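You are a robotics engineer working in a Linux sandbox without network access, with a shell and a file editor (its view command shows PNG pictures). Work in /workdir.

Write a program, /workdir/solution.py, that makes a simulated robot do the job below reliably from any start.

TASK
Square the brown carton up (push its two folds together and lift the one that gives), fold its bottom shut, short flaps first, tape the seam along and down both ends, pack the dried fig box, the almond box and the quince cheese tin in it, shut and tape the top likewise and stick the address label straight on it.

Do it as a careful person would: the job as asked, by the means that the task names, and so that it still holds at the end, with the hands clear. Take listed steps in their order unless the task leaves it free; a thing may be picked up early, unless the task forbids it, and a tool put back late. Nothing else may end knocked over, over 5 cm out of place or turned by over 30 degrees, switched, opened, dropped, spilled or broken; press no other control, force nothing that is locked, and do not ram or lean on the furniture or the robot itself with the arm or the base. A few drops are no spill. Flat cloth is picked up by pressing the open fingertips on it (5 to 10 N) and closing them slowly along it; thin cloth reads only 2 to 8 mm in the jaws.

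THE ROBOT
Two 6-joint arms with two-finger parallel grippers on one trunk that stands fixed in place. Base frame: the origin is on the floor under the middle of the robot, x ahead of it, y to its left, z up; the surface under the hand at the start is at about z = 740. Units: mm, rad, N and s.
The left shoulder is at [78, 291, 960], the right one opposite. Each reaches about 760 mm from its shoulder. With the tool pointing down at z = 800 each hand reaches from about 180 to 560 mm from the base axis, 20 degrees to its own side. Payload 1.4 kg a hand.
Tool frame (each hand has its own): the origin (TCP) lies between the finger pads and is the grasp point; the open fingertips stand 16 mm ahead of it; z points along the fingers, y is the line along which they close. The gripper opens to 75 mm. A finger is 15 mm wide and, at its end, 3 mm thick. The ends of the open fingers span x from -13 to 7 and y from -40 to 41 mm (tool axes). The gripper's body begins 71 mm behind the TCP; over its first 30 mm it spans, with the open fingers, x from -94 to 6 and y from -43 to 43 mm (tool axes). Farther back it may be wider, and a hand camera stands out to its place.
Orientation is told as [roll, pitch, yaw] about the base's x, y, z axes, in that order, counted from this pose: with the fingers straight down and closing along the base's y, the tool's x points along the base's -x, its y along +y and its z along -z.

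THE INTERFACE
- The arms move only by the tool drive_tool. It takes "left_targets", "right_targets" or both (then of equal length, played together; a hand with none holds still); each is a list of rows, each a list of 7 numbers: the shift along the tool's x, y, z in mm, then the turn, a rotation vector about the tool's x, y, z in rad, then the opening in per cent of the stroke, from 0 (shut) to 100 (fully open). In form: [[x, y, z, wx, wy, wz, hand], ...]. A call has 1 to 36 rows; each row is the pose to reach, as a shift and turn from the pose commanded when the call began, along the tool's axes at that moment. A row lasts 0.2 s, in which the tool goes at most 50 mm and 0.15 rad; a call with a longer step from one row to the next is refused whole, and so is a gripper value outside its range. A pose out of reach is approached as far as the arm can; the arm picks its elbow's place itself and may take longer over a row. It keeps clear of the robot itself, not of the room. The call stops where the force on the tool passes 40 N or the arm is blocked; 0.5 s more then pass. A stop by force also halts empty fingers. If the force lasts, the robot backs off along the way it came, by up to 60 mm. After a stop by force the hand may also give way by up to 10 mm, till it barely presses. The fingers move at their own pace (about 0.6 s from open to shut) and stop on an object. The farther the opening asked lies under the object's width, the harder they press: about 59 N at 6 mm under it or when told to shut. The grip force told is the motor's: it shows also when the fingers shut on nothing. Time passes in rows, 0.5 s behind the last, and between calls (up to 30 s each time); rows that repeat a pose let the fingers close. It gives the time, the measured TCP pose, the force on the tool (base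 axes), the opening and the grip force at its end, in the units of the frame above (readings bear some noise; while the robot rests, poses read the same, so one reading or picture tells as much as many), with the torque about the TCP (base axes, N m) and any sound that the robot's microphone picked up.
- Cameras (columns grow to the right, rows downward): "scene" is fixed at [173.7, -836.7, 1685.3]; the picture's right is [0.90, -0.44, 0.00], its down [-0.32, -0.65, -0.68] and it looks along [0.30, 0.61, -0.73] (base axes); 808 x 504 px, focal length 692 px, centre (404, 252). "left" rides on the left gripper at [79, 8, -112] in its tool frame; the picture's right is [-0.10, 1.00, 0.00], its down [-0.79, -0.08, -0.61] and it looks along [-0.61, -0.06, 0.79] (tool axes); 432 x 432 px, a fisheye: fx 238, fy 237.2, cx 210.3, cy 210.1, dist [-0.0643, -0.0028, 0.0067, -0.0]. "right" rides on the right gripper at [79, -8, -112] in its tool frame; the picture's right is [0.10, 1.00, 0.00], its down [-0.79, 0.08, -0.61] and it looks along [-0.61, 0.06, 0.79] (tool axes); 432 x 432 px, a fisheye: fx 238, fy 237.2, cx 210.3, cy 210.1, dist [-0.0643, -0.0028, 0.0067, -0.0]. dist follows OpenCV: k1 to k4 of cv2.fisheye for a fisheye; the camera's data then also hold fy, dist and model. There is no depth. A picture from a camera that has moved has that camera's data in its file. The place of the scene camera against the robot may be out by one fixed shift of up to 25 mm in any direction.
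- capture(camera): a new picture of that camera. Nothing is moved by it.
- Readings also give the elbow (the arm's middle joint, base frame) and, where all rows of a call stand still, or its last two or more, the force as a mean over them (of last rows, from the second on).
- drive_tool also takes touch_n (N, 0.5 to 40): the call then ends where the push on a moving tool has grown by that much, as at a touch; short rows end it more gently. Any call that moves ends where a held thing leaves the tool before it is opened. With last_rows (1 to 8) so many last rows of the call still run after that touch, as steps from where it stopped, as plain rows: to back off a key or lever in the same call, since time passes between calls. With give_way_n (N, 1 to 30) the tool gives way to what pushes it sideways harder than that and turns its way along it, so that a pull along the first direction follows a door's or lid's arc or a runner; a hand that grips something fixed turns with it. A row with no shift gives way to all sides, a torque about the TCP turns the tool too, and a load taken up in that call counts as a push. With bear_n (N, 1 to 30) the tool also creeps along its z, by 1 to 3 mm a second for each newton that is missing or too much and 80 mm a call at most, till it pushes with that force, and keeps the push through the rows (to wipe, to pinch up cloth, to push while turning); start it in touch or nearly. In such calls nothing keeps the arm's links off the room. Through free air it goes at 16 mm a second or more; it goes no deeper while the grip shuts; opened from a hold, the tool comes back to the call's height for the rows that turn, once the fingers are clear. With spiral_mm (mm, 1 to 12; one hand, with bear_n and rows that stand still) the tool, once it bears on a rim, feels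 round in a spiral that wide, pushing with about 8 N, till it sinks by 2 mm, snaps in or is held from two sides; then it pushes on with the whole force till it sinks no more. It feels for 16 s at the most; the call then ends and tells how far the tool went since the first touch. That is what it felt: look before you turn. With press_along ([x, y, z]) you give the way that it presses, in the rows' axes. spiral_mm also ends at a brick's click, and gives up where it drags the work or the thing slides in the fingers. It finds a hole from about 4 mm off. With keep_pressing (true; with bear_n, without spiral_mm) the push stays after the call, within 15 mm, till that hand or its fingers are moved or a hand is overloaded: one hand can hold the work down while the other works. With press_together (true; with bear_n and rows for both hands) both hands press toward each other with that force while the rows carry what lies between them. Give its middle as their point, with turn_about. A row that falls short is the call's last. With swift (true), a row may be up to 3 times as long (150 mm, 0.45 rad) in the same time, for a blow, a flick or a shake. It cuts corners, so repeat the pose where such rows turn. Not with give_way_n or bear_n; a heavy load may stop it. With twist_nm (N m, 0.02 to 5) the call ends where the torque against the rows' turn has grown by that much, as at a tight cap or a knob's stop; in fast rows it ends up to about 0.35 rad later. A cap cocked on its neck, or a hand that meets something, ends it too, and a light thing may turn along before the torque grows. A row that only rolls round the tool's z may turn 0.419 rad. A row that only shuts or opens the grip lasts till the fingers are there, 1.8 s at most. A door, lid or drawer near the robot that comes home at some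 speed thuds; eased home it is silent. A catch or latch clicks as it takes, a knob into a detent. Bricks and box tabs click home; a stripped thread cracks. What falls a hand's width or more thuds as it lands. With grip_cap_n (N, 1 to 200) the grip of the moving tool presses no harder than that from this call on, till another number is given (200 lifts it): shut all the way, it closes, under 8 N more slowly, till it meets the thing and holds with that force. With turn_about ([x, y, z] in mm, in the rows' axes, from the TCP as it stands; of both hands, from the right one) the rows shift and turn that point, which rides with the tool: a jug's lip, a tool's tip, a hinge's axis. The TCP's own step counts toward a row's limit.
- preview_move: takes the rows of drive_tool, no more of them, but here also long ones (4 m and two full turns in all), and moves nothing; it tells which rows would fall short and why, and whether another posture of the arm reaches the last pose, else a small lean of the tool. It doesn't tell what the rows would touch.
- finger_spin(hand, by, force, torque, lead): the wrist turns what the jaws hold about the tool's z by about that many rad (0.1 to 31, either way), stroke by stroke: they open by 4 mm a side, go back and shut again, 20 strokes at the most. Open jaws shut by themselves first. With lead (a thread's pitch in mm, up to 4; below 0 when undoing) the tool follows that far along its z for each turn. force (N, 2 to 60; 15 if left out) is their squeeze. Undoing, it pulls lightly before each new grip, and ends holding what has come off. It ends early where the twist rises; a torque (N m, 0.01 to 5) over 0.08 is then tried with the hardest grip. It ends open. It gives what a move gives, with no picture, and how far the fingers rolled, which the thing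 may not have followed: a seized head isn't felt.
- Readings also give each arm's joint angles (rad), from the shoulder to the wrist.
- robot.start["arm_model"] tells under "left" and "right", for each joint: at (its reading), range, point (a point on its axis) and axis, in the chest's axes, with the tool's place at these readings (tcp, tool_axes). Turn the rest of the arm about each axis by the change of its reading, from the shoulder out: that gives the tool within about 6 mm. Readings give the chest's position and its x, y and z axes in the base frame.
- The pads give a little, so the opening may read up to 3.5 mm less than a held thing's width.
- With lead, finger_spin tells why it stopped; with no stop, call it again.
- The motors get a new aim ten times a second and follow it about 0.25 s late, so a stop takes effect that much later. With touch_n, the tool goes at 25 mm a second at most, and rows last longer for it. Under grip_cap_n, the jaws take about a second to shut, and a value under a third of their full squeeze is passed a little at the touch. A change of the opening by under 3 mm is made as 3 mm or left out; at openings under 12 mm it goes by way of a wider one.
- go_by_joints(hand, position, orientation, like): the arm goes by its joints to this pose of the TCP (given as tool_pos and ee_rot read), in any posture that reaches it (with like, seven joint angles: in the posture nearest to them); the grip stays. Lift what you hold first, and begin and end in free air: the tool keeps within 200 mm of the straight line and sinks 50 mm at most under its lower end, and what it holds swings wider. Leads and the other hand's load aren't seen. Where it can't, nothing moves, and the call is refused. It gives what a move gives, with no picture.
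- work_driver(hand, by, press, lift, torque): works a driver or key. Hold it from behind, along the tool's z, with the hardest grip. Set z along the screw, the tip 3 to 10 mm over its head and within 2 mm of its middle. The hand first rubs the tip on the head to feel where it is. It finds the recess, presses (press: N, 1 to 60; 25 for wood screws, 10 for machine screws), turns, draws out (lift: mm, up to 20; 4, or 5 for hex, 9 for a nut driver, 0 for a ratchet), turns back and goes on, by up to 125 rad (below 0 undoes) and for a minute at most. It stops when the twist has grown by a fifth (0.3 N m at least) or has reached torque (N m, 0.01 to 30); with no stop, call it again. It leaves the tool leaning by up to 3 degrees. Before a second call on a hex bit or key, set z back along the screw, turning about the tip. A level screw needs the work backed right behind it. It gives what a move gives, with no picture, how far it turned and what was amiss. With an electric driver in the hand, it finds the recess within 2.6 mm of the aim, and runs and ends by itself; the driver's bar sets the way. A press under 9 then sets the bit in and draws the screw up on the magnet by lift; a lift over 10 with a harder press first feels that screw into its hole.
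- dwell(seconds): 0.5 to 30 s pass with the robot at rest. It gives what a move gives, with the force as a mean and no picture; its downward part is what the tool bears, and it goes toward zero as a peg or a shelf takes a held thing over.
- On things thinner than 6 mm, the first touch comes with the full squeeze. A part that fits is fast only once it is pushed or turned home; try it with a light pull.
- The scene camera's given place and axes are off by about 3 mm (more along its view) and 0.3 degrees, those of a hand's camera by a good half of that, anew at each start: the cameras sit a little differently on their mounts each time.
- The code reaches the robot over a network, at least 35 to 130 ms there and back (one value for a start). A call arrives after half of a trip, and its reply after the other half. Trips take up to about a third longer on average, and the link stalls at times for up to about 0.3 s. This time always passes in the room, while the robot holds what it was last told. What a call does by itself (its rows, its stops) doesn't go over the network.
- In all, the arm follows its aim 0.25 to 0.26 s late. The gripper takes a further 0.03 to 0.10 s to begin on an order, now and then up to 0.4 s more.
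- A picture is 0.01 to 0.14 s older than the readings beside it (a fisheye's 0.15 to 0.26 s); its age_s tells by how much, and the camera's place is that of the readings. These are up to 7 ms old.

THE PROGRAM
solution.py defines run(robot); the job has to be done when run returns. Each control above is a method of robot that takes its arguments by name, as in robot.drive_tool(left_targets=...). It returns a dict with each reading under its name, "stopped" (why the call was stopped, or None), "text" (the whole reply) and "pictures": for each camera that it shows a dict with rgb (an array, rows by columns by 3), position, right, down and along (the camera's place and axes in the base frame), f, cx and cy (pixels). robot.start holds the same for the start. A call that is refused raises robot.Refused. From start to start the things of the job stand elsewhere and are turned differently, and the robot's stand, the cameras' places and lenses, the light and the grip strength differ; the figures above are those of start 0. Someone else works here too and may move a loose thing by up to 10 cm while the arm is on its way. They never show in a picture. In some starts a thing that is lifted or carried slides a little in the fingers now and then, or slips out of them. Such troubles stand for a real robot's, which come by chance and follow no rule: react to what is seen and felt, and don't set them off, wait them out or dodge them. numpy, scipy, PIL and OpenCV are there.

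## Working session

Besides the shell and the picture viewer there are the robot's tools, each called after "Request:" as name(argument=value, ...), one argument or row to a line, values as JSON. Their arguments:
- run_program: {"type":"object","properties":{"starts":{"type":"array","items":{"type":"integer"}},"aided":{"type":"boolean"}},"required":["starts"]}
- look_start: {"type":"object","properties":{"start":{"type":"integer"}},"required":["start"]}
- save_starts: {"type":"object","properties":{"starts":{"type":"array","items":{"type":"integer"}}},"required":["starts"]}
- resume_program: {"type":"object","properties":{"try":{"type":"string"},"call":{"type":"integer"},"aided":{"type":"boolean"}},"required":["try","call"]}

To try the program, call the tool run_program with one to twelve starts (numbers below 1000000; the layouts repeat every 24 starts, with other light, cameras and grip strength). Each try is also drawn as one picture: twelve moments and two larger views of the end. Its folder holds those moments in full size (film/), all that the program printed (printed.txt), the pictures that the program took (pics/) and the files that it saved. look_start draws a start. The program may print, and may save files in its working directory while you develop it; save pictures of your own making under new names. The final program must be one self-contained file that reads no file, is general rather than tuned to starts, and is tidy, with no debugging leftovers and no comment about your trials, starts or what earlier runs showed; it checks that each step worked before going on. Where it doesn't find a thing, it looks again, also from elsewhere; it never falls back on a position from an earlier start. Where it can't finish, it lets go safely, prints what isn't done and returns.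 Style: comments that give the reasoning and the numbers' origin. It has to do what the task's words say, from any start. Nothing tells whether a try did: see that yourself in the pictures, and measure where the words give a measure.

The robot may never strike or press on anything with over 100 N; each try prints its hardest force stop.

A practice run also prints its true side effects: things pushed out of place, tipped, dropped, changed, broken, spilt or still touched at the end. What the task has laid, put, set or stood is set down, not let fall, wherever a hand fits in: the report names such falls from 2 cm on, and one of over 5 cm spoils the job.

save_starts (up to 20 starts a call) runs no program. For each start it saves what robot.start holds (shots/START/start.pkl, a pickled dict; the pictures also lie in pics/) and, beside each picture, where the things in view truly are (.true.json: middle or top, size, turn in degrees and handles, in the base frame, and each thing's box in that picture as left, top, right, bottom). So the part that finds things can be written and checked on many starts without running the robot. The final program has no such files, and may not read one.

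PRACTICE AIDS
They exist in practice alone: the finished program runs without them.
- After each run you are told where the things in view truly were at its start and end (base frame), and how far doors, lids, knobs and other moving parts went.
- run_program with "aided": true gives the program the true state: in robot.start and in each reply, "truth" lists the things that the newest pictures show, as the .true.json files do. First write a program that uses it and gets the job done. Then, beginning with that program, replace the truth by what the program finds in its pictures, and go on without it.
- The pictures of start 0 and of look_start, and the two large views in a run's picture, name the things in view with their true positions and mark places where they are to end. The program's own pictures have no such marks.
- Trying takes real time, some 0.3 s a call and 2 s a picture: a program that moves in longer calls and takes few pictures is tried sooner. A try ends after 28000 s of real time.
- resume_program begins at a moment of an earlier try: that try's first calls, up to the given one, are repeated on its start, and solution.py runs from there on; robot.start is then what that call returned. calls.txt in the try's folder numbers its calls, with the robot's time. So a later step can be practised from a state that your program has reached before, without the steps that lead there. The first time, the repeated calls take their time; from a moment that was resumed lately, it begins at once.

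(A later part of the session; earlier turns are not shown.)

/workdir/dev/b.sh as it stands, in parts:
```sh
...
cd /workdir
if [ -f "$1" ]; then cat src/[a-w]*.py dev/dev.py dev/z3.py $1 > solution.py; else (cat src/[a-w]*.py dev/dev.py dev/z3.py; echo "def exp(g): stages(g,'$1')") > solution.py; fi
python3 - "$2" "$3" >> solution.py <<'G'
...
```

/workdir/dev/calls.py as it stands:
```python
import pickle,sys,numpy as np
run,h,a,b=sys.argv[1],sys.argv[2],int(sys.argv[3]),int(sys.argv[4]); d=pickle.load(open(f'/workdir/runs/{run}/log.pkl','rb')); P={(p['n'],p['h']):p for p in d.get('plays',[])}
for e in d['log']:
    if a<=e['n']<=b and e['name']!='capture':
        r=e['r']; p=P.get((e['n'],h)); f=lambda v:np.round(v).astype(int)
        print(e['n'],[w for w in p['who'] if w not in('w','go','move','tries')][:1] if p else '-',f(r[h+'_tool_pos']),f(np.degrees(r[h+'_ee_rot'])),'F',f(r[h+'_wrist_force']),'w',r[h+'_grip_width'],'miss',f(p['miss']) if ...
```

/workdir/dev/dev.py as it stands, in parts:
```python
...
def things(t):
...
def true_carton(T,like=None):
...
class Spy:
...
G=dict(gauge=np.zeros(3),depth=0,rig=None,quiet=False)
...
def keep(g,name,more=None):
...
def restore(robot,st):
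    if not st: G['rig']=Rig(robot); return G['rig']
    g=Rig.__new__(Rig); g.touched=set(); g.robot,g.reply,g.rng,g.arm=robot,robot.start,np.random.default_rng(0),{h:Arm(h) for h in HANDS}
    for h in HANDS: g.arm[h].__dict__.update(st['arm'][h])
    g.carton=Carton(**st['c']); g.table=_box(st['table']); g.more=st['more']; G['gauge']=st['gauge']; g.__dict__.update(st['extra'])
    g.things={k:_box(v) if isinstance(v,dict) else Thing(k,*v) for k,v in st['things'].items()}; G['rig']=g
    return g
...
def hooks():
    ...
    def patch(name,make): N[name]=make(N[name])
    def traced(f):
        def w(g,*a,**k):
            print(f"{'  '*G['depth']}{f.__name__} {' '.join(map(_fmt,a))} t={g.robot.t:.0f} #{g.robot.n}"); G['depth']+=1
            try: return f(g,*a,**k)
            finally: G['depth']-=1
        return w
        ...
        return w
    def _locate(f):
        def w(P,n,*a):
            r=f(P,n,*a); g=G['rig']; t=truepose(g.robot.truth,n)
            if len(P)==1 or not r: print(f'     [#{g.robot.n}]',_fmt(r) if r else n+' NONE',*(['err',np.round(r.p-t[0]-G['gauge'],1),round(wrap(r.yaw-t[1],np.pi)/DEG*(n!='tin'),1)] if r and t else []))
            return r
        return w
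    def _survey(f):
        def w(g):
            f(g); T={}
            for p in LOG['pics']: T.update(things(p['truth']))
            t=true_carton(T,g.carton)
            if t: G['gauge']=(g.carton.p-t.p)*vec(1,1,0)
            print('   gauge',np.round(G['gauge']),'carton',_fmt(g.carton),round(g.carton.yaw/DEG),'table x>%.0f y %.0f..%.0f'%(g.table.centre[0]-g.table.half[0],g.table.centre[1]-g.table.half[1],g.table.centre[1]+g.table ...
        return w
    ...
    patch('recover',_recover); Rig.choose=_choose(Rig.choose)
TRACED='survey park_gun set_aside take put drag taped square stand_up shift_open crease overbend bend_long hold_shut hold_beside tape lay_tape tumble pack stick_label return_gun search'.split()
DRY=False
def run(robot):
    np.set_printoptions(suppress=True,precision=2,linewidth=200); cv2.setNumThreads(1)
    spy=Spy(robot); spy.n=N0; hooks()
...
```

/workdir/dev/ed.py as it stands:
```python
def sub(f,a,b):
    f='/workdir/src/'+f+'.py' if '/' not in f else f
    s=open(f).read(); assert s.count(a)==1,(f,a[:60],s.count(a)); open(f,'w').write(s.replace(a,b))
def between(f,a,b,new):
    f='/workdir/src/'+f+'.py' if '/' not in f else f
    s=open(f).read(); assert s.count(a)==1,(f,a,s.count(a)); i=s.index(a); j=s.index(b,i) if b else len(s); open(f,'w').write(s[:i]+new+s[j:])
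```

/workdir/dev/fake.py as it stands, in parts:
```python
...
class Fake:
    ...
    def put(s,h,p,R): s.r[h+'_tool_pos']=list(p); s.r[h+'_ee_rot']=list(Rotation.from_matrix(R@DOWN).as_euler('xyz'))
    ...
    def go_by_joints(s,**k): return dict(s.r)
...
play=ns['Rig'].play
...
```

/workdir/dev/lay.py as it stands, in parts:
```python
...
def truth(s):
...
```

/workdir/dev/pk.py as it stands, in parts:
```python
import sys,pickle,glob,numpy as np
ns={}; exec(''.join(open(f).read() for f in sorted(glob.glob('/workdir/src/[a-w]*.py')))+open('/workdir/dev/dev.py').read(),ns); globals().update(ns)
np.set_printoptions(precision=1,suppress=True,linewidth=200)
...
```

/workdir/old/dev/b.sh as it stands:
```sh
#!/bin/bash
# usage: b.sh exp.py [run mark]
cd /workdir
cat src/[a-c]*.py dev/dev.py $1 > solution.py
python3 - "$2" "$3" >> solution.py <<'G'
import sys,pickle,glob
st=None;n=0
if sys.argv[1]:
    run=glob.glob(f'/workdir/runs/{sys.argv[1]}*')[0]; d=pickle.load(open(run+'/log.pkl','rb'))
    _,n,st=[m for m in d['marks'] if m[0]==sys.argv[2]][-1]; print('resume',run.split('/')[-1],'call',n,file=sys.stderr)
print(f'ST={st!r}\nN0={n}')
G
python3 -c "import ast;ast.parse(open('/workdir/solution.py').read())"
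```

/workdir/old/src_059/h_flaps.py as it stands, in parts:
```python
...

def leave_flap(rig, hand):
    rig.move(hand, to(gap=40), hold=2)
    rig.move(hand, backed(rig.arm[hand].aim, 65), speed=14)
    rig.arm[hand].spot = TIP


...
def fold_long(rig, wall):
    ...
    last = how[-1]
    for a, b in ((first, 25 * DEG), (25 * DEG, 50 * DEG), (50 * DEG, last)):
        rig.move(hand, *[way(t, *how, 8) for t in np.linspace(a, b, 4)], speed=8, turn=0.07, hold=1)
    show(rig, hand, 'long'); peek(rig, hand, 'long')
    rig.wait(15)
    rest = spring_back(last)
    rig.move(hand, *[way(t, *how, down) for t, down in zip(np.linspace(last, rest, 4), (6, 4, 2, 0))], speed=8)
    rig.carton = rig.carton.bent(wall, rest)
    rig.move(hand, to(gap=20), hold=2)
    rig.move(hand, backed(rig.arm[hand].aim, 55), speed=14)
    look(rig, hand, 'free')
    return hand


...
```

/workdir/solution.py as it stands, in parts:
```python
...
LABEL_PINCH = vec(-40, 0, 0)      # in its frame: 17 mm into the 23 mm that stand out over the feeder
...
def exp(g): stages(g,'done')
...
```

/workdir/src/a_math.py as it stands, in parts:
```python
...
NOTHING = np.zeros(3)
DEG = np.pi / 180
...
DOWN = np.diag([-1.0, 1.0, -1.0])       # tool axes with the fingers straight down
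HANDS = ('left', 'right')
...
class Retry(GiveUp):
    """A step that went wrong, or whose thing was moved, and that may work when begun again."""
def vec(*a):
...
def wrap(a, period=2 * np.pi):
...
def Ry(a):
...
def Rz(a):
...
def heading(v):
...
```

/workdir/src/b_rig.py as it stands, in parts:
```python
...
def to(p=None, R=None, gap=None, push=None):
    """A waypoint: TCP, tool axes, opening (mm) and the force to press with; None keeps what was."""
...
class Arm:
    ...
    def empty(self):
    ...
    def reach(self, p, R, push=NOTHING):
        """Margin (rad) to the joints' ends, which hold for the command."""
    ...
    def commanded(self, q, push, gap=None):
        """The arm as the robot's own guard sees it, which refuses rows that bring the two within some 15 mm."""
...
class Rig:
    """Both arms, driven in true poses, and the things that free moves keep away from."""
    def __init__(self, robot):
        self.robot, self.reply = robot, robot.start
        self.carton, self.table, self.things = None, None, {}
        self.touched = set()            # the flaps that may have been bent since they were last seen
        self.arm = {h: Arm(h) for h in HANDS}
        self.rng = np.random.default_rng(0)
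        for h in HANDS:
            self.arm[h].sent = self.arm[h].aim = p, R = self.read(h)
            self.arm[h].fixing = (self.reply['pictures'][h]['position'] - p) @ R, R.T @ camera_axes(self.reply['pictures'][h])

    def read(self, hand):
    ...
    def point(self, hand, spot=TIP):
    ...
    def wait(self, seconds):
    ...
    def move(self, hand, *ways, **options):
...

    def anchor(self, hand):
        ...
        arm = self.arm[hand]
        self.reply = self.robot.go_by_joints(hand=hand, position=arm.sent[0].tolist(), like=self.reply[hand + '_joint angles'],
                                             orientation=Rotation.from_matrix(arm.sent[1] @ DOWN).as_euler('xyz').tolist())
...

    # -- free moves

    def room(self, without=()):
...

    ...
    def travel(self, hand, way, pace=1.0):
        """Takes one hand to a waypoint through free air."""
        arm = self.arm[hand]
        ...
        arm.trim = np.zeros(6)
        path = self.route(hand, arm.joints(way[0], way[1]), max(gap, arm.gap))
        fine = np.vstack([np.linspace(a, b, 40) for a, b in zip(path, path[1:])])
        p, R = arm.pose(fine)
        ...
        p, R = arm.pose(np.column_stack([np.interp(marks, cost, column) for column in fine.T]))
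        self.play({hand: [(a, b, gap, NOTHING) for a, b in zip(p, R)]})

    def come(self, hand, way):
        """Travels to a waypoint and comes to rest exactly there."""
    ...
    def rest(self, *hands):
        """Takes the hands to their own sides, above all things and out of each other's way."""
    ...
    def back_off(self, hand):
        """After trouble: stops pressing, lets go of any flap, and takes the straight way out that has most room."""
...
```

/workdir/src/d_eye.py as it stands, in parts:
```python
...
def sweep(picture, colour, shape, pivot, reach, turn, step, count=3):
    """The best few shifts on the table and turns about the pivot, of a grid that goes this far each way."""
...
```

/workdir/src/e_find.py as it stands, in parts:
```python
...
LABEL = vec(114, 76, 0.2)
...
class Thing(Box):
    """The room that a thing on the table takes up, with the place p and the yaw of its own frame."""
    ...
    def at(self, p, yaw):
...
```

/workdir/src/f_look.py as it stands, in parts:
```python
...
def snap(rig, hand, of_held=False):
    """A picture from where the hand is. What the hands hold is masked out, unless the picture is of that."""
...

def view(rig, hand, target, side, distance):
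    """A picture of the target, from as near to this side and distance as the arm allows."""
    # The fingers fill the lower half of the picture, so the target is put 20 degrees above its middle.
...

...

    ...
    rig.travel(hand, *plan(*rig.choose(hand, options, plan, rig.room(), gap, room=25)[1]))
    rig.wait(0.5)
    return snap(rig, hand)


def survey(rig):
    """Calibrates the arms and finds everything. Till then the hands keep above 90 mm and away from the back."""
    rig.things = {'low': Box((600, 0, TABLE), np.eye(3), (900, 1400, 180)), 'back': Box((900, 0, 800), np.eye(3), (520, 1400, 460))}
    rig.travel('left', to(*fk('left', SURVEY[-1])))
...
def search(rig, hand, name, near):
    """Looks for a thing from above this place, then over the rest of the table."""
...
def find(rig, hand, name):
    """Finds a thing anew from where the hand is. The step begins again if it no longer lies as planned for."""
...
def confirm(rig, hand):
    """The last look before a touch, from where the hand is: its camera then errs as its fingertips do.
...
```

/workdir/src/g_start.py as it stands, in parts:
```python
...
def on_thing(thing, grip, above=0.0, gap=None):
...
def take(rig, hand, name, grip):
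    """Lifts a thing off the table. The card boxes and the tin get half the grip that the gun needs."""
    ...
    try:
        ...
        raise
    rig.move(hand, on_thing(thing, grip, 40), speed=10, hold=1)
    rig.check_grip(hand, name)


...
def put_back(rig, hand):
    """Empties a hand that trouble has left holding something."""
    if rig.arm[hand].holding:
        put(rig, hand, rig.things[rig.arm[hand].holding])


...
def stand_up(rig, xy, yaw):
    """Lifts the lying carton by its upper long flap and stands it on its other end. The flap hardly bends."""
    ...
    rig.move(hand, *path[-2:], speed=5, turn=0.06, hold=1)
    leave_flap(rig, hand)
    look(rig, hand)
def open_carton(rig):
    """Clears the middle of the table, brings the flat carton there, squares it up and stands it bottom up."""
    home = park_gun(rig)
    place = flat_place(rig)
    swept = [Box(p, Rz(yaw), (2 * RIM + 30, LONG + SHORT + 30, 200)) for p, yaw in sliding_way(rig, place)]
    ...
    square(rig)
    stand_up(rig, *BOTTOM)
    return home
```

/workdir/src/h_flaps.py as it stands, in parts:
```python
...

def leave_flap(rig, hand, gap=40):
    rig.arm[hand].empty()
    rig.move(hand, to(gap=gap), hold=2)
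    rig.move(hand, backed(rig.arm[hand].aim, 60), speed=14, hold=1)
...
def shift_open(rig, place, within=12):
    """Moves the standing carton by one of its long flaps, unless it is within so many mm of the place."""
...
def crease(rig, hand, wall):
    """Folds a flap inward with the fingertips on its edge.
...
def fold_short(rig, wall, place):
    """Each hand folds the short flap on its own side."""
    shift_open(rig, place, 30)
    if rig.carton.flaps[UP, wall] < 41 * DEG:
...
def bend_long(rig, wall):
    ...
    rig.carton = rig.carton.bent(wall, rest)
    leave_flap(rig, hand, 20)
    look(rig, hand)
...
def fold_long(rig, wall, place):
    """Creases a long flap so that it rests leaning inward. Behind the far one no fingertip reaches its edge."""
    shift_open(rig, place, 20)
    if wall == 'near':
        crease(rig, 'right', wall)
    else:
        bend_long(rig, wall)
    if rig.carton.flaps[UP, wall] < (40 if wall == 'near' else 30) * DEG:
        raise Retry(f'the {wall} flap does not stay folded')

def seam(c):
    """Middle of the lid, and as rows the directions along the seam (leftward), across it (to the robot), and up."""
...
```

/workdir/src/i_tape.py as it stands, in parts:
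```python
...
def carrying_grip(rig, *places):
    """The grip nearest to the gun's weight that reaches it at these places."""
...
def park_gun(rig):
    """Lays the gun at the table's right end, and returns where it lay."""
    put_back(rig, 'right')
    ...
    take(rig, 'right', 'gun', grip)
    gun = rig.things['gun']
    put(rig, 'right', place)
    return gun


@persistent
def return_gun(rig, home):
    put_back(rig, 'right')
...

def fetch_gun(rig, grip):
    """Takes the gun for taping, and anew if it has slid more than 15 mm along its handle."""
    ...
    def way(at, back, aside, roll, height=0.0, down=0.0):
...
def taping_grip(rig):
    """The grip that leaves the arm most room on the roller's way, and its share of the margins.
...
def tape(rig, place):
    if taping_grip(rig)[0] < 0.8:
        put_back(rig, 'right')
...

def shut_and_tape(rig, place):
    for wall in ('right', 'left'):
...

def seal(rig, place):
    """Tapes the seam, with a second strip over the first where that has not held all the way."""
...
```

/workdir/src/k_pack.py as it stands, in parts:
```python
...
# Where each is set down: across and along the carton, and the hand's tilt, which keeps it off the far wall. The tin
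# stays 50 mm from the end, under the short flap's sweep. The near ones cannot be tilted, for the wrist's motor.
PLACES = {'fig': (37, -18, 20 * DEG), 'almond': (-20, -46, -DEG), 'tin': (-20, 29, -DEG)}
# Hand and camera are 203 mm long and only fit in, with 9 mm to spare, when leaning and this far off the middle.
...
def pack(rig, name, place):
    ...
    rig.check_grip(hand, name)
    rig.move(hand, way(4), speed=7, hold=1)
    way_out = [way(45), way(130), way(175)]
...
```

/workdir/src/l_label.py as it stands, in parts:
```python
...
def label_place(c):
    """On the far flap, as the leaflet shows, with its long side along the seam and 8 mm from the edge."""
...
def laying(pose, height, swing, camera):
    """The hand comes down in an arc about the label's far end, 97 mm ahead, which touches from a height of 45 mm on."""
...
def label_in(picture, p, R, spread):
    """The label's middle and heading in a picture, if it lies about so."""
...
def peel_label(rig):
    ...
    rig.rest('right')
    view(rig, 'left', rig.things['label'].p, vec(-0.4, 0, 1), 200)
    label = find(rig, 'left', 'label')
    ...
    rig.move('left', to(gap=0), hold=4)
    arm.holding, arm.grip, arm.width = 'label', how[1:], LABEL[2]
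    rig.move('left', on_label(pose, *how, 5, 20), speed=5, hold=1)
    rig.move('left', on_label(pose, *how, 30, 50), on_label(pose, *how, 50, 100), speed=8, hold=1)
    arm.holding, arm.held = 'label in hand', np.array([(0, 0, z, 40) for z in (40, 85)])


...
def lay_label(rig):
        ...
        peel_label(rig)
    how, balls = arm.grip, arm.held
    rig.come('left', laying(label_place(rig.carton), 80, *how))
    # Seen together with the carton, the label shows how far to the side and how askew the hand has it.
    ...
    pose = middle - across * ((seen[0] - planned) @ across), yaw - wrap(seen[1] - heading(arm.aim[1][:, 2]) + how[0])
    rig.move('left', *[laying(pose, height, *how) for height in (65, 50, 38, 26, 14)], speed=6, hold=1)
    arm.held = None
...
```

View /workdir/v/s.png

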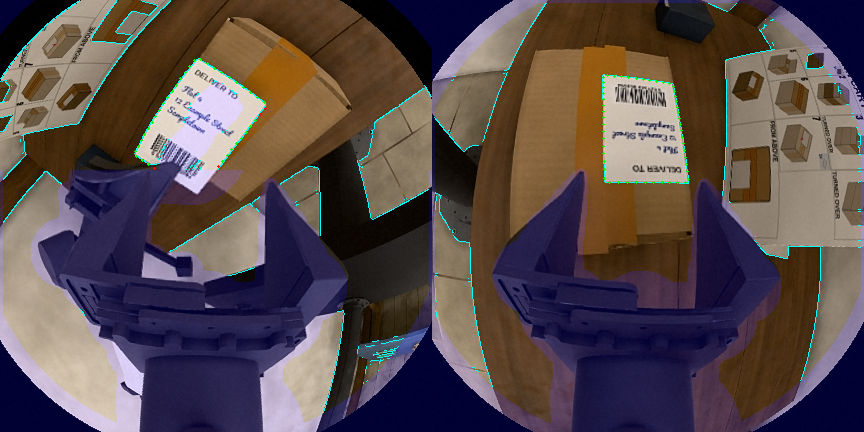

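```bash
cd /workdir && python3 - <<'E'
exec(open('dev/ed.py').read())
# label
between('l_label',"    how, balls = arm.grip, arm.held\n","    rig.move('left', *[laying(pose, height",'''    how = arm.grip
    rig.come('left', laying(label_place(rig.carton), 80, *how))
    # Seen by the same camera as the carton, the label shows how far to the side and how askew the hand has it.
    aim_camera(rig, 'right', label_place(rig.carton)[0] + Z * 40, Z - 0.7 * seam(rig.carton)[1][0], 240)
    c = confirm(rig, 'right')
    (middle, yaw), across, pointing = label_place(c), seam(c)[1][1], heading(rig.at('left')[1][:, 2]) - how[0]
    hanging = Rz(pointing) @ Ry(LAYING_DIP + 10 * DEG)
    expected = rig.point('left') - hanging @ LABEL_PINCH
    seen = label_in(snap(rig, 'right', True), expected, hanging, (6, 6, 6, 0.1, 0.1, 0.1))
    if not seen:
        arm.empty()
        raise Retry('the label is not in the hand')
    pose = middle - across * ((seen[0] - expected) @ across), yaw - wrap(seen[1] - pointing)
''')
sub('l_label',"    view(rig, 'left', rig.things['label'].p","    aim_camera(rig, 'left', rig.things['label'].p")
sub('l_label',"    arm.holding, arm.grip, arm.width = 'label', how[1:], LABEL[2]\n","    arm.holding, arm.grip, arm.width = 'peeled label', how[1:], LABEL[2]\n    arm.held = np.array([(0, 0, z, 40) for z in (40, 85)])\n")
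sub('l_label',"    arm.holding, arm.held = 'label in hand', np.array([(0, 0, z, 40) for z in (40, 85)])\n","")
sub('f_look','''def view(rig, hand, target, side, distance):
    """A picture of the target, from as near to this side and distance as the arm allows."""''','''def aim_camera(rig, hand, target, side, distance):
    """Points a hand's camera at the target, from as near to this side and distance as the arm allows."""''')
sub('f_look','''    rig.wait(0.5)
    return snap(rig, hand)
''','''    rig.wait(0.5)


def view(rig, hand, *target):
    aim_camera(rig, hand, *target)
    return snap(rig, hand)
''')
# travel
sub('b_rig','"""Takes one hand to a waypoint through free air."""','"""Takes one hand to a waypoint through free air. The fingers open only there, where room was planned for them."""')
sub('b_rig',"max(gap, arm.gap))\n        fine","arm.gap)\n        fine")
sub('b_rig',"        self.play({hand: [(a, b, gap, NOTHING) for a, b in zip(p, R)]})","        rows = [(a, b, min(gap, arm.gap), NOTHING) for a, b in zip(p, R)]\n        self.play({hand: rows + [(p[-1], R[-1], gap, NOTHING)] * int(gap > arm.gap)})")
sub('b_rig',"        self.touched = set() ","        self.homes = {}                 # where each thing lay when it was first lifted\n        self.touched = set() ")
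between('b_rig',"        self.reply = self.robot.go_by_joints(","\n    # -- free moves",'''        with suppress(self.robot.Refused):
            self.reply = self.robot.go_by_joints(hand=hand, position=arm.sent[0].tolist(), like=self.reply[hand + '_joint angles'],
                                                 orientation=Rotation.from_matrix(arm.sent[1] @ DOWN).as_euler('xyz').tolist())
            arm.unsure = False
''')
# flaps
sub('h_flaps',"def leave_flap(rig, hand, gap=40):","def leave_flap(rig, hand):")
sub('h_flaps',"to(gap=gap), hold=2)","to(gap=20), hold=2)")
sub('h_flaps',"leave_flap(rig, hand, 20)","leave_flap(rig, hand)")
sub('h_flaps',"    shift_open(rig, place, 30)","    shift_open(rig, place, 15)")
sub('h_flaps',"""    shift_open(rig, place, 20)
    if wall == 'near':
        crease(rig, 'right', wall)
    else:
""","""    if wall == 'near':
        shift_open(rig, place, 30)
        crease(rig, 'right', wall)
    else:
        shift_open(rig, place, 8)       # this grip and the taping after it are at the ends of the wrists' ranges
""")
sub('i_tape',"taping_grip(rig)[0] < 0.8","taping_grip(rig)[0] < 0.6")
sub('i_tape','''"""Lays the gun at the table's right end, and returns where it lay."""''','''"""Lays the gun at the table's right end."""''')
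sub('i_tape',"""    gun = rig.things['gun']
    put(rig, 'right', place)
    return gun
""","""    put(rig, 'right', place)
""")
between('i_tape',"def return_gun(","def fetch_gun",'''def return_gun(rig):
    put_back(rig, 'right')
    home = rig.homes['gun']
    take(rig, 'right', 'gun', carrying_grip(rig, rig.things['gun'], home))
    put(rig, 'right', home)
    find(rig, 'right', 'gun')


''')
between('i_tape',"def shut_and_tape","def seal",'''def fold_flaps(rig, place):
    for wall in ('right', 'left'):
        fold_short(rig, wall, place)
    for wall in ('far', 'near'):
        fold_long(rig, wall, place)


''')
sub('g_start',"    home = park_gun(rig)\n","    park_gun(rig)\n")
sub('g_start',"    stand_up(rig, *BOTTOM)\n    return home\n","    stand_up(rig, *BOTTOM)\n")
sub('g_start',"    rig.move(hand, on_thing(thing, grip, 40), speed=10, hold=1)\n    rig.check_grip","    rig.homes.setdefault(name, thing)\n    rig.move(hand, on_thing(thing, grip, 40), speed=10, hold=1)\n    rig.check_grip")
sub('g_start',"    if rig.arm[hand].holding:\n        put(","    if rig.arm[hand].holding in rig.things:\n        put(")
sub('k_pack',"""# stays 50 mm from the end, under the short flap's sweep. The near ones cannot be tilted, for the wrist's motor.
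PLACES = {'fig': (37, -18, 20 * DEG), 'almond': (-20, -46, -DEG), 'tin': (-20, 29, -DEG)}""","""# stays 50 mm from the end, under the short flap's sweep. For the near ones the hand just fits in, with its outer
# finger at the near wall and the wrist's motor at the far flap's edge.
PLACES = {'fig': (37, -18, 20 * DEG), 'almond': (-20, -46, 2.5 * DEG), 'tin': (-20, 29, 2.5 * DEG)}""")
sub('k_pack',"way(4), speed=7","way(4 if across > 0 else 7), speed=7")
E
grep -n "leave_flap" src/g_start.py
cat > src/m_job.py <<'E'


# ---------------------------------------------------------------- the job

# The carton's places (x, y and yaw), chosen for the arms' reach.
BOTTOM = vec(452, -94), 5 * DEG
LEFT_PACKS = vec(425, 20), -14 * DEG
TOP = vec(461, -110), 4.5 * DEG

STEPS = [('find the things', survey),
         ('square the carton up', open_carton),
         ('fold its bottom shut', fold_flaps, BOTTOM),
         ('tape the bottom', seal, BOTTOM),
         ('turn the carton over', turn_over),
         ('pack the fig box', pack, 'fig', LEFT_PACKS),
         ('pack the almond box', pack, 'almond', LEFT_PACKS),
         ('pack the tin', pack, 'tin', TOP),
         ('fold the top shut', fold_flaps, TOP),
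         ('tape the top', seal, TOP),
         ('stick the label on', stick_label)]


@persistent
def clear_hands(rig):
    """Sets down what the hands still hold, and takes them away from the work."""
    for hand in HANDS:
        put_back(rig, hand)
        rig.arm[hand].empty()
    rig.rest(*HANDS)


def attempt(rig, step, *args):
    """Whether a step worked. If not, it says why and frees the hands."""
    try:
        step(rig, *args)
        return True
    except (GiveUp, rig.robot.Refused) as trouble:
        print(f'Stopped: {trouble}.')
    for hand in HANDS:
        with suppress(GiveUp, rig.robot.Refused):
            rig.back_off(hand)
    return False


def run(robot):
    cv2.setNumThreads(1)
    rig, undone = Rig(robot), []
    for what, step, *args in STEPS:
        if undone or not attempt(rig, step, *args):
            undone.append(what)
    if undone:
        attempt(rig, clear_hands)
    if 'gun' in rig.homes and not attempt(rig, return_gun):
        undone.append('put the tape gun back')
    if not attempt(rig, clear_hands):
        undone.append('clear the hands')
    print('Not done: ' + '; '.join(undone) if undone else 'The parcel is packed, taped and labelled.')
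E
cat > dev/z3.py <<'E'
NAMES_=['survey','open','bfold','btape','over','fig','almond','packed','tfold','ttape','label']
def stages(g,last):
    more=getattr(g,'more',None) or dict(stage='survey' if g.carton else None)
    if more.get('homes'): g.homes={k:Thing(k,*v) for k,v in more['homes'].items()}
    todo=list(zip(NAMES_,STEPS))+[('done',('',return_gun))]; names=[n for n,_ in todo]
    for n,(_,f,*a) in todo[names.index(more['stage'])+1 if more['stage'] else 0:names.index(last)+1]:
        globals()[f.__name__ if f.__name__!='w' else ''](g,*a); keep(g,n,dict(stage=n,homes={k:(t.p,t.yaw) for k,t in g.homes.items()}))
    if last=='done': clear_hands(g)
E
python3 - <<'E'
s=open('/workdir/dev/dev.py').read()
s=s.replace("g.touched=set(); g.robot","g.touched=set(); g.homes={}; g.robot").replace("pack stick_label return_gun search","pack lay_label press_label return_gun search")
s=s.replace("    def _locate(f):","""    def _label(f):
        def w(p,P,R,*a):
            r=f(p,P,R,*a); g=G['rig']; t=g.robot.truth.get('address label'); tc=true_carton(g.robot.truth,g.carton)
            print(f'     [#{g.robot.n}] label',r and (np.round(r[0]-P,1),round((r[1]-heading(R[:,0]))/DEG,1)),'true',t and tc and (np.round(seam(tc)[1]@(vec(*t['centre'])-seam(tc)[0]),1),round(wrap((t['yaw']+90)*DEG-label_place(tc)[1],np.pi)/DEG,1))); return r
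        return w
    if not DRY: patch('label_in',_label)
    def _locate(f):""")
open('/workdir/dev/dev.py','w').write(s)
E
sed -n 20,57p dev/fake.py | cut -c1-200
```

```text
324:    leave_flap(rig, hand)
            if t is None: continue
            t=np.array(t); d=np.diff(np.vstack([np.zeros(7),t]),axis=0)
            if np.linalg.norm(d[:,:3],axis=1).max()>50 or np.linalg.norm(d[:,3:6],axis=1).max()>.15: print('TOO LONG ROW',h,np.linalg.norm(d[:,:3],axis=1).max(),np.linalg.norm(d[:,3:6],axis=1).max())
            e=s.r[h+'_ee_rot']; R=Rz(e[2])@Ry(e[1])@Rx(e[0])@DOWN; s.put(h,s.r[h+'_tool_pos']+R@t[-1,:3],R@rot(t[-1,3:6])); n=len(t); s.r[h+'_grip_width']=t[-1,6]*.75
        s.r['time']+=n*.2+.6; s.r['stopped']=None; return dict(s.r)
    def go_by_joints(s,**k): return dict(s.r)
    def dwell(s,seconds): s.r['time']+=seconds; return dict(s.r)
play=ns['Rig'].play
def where():
    f=sys._getframe(2)
    while f.f_code.co_name in('w','go','move','roll','shift','travel','come','settle','grip_flap','leave_flap'): f=f.f_back
    return f'{f.f_code.co_name}:{f.f_lineno}'
def checked(g,rows,**kw):
    q={h:g.arm[h].joints(np.array([r[0] for r in rows[h]]),np.array([r[1] for r in rows[h]])) if h in rows else g.arm[h].joints(*g.arm[h].aim) for h in HANDS}
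    b={h:g.arm[h].balls(q[h],rows[h][-1][2] if h in rows else None) for h in HANDS}; ap=apart(b['left'],b['right'])
    m={h[0]:round(g.arm[h].reach(np.array([r[0] for r in rows[h]]),np.array([r[1] for r in rows[h]]),np.array([r[3] for r in rows[h]])),2) for h in rows}
    held=[a.holding for a in g.arm.values()]
    ob={h[0]:min((round(clear_of(b[h],[t])),k) for k,t in list(g.things.items()) if k not in held and (k!=G.get('taking'))) for h in rows}
    st={h[0]:round(clear_of((b[h][0][...,:-2,:]-g.arm[h].shift,b[h][1][:-2]),[STAND])) for h in rows}
    if ap<24 or min(m.values())<.02 or min(ob.values())[0]<3 or min(st.values())<3: print(f'   !! t={g.reply["time"]:.0f} {where()} apart {ap:.0f} reach {m} obst {ob} stand {st}')
    return play(g,rows,**kw)
ns['Rig'].play=checked; ns['DRY']=True; ns['Rig'].check_grip=lambda *a:None
class _F:
    share=1
    def __init__(s,c): s.carton,s.score=(c.but(skew=87*DEG) if c.skew<SQUARE and c.flaps[UP,'right']>.5 else c),c.skew
ns['Rig'].miss=lambda *a:np.zeros(3)
def _find(g,h,n): G['taking']=n; return g.things[n]
ns.update(snap=lambda *a:None,carton_in=lambda p,c,*a:_F(c),carton_near=lambda p,c,*a:_F(c),find=_find,measure_grip=lambda *a:None,swing=lambda s,w:s[0][1].flaps[UP,w],refit=lambda p,c:_F(c),taped=lam
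if 'dry_hooks' in ns: ns['dry_hooks']()
np.set_printoptions(suppress=True,precision=2,linewidth=200); ns['hooks'](); G['quiet']='-q' in sys.argv
args=[a for a in sys.argv[1:] if a[0]!='-']
for k in args or [None]:
    st=ns['ST']
    if k: print('=========',k); st=pickle.load(open('/workdir/dev/surveys.pkl','rb'))[int(k)]
    st=pickle.loads(st); t0=time.process_time(); spy=ns['Spy'](Fake(k or 6,st)); G['depth']=0
    try: ns['exp'](ns['restore'](spy,st))
    except GiveUp as e: print('GIVEUP',e)
    print(f'sim {spy.t:.0f} cpu {time.process_time()-t0:.0f}')
```

```bash
cd /workdir && python3 - <<'E'
s=open('/workdir/dev/fake.py').read()
s=s.replace("if 'dry_hooks' in ns","ns['label_in']=lambda p,P,R,*a:(P,heading(R[:,0]))\nif 'dry_hooks' in ns")
open('/workdir/dev/fake.py','w').write(s)
s=open('/workdir/dev/dev.py').read()
s=s.replace("DRY=False\n","DRY=False\nREAL=run\n")
open('/workdir/dev/dev.py','w').write(s)
open('/workdir/dev/z3.py','a').write('''def real(g):
    N=globals(); at=N['attempt']; K=N['Rig']; cnt=iter(NAMES_+['done','x','y','z'])
    def w(g,f,*a):
        r=at(g,N[f.__name__],*a)
        if r: keep(g,n:=next(cnt),dict(stage=n,homes={k:(t.p,t.yaw) for k,t in g.homes.items()}))
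        return r
    N['attempt']=w; K.__new__=lambda *a:g; K.__init__=lambda *a:None; REAL(g.robot)
''')
s=open('/workdir/dev/b.sh').read()
s=s.replace("""echo "def exp(g): stages(g,'$1')")""","""echo "def exp(g): real(g) if '$1'=='real' else stages(g,'$1')")""")
open('/workdir/dev/b.sh','w').write(s)
open('/workdir/dev/S','w').write('''#!/usr/bin/env python3
# S run : one summary per start
import sys,glob,re
for f in sorted(glob.glob(f'/workdir/runs/{sys.argv[1]}*/log.txt'),key=lambda f:int(re.search(r'start(\\d+)',f).group(1))):
    step=''; out=[]; mark=''; n=''; lab=''
    for l in open(f):
        s=l.strip(); m=re.match(r'([a-z_]+) .*t=\\d+ #(\\d+)',s)
        if m: step=m.group(1)+(' '+s.split()[2][:6] if m.group(1) in('take','crease','overbend') else ''); n=m.group(2)
        k=re.search(r'\\[#(\\d+)',s); n=k.group(1) if k else n
        if s.startswith('== mark'): mark=s.split()[2]
        elif s.startswith('!!RETRY'): out.append(f"{step}#{n}: "+re.sub(r'stopped in |; the commanded.*|the ','',s[8:])[:48])
        elif s.startswith(('Stopped','Not done')) or 'Error' in s: out.append(s[:70].upper())
        elif s.startswith('>>') and 'snap' not in s and 'rip' not in s and not('overbend' in step and 'left the tool' in s): 
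            t=f"{step}{s.split()[1]}: "+re.sub(r'the |heard : ','',s.split(' ',3)[3])[:44]
            if not out or out[-1].split(':')[1][:20]!=t.split(':')[1][:20]: out.append(t)
        elif '] label (' in s or '] label None' in s: lab=s.split('true')[1].replace('array','').replace('np.float64','')
        elif s.startswith('END'): end=s[4:]
    tapes=sum(l.strip().startswith('lay_tape') for l in open(f))
    print(f.split('/')[-2].split('_')[1][5:],mark,end,'tapes',tapes,re.sub(r'[ ()]+',' ',lab),*['\\n    '+o for o in out[:int(sys.argv[2]) if sys.argv[2:] else 9]])
''')
E
chmod +x dev/S; dev/S 073; export OMP_NUM_THREADS=1; dev/b.sh done; (python3 dev/fake.py -q 0 > /tmp/f0.txt 2>&1 & python3 dev/fake.py -q 4 > /tmp/f1.txt 2>&1; wait; grep -hE '!!|GIVE|sim|Error|File' /tmp/f0.txt /tmp/f1.txt | cut -c1-150)
```

```text
0 bshort t=504 calls 221 cpu 24 tapes 0 
9 done t=1704 calls 802 cpu 80 tapes 2  
    take almond#484: left forearm leant on something, up to 4 N :
14 blong t=794 calls 365 cpu 43 tapes 0  
    shift_open#300: carton does not go to its place 
    shift_open#311: carton keeps being moved 
    shift_open#328: carton does not go to its place 
    shift_open#345: carton does not go to its place 
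    shift_open#362: carton does not go to its place
  File "/workdir/dev/fake.py", line 56, in <module>
  File "<string>", line 2784, in exp
  File "<string>", line 2775, in stages
KeyError: ''
  File "/workdir/dev/fake.py", line 56, in <module>
  File "<string>", line 2784, in exp
  File "<string>", line 2775, in stages
KeyError: ''
```

```bash
cd /workdir && python3 - <<'E'
s=open('/workdir/dev/dev.py').read()
s=s.replace("    def traced(f):\n        def w(g,*a,**k):","    def traced(f):\n        @wraps(f)\n        def w(g,*a,**k):").replace("    def _survey(f):\n","    def _survey(f):\n        @wraps(f)\n")
open('/workdir/dev/dev.py','w').write(s)
E
export OMP_NUM_THREADS=1; dev/b.sh real; (python3 dev/fake.py -q 0 > /tmp/f0.txt 2>&1 & python3 dev/fake.py -q 4 > /tmp/f1.txt 2>&1; wait; tail -5 /tmp/f0.txt | cut -c1-150);  dev/b.sh done; (python3 dev/fake.py -q 0 > /tmp/f0.txt 2>&1 & python3 dev/fake.py -q 4 > /tmp/f1.txt 2>&1; wait; grep -hE '!!|GIVE|sim|Error|File' /tmp/f0.txt /tmp/f1.txt | cut -c1-150)
```

```text
  File "<string>", line 2782, in w
  File "<string>", line 2495, in attempt
  File "<string>", line 2678, in w
  File "<string>", line 1305, in survey
AttributeError: 'NoneType' object has no attribute 'table_colour'
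sim 1408 cpu 45
sim 1413 cpu 45
```

```bash
cd /workdir && cp -r src old/src_074 && dev/b.sh real
```

```text
(no output)
```

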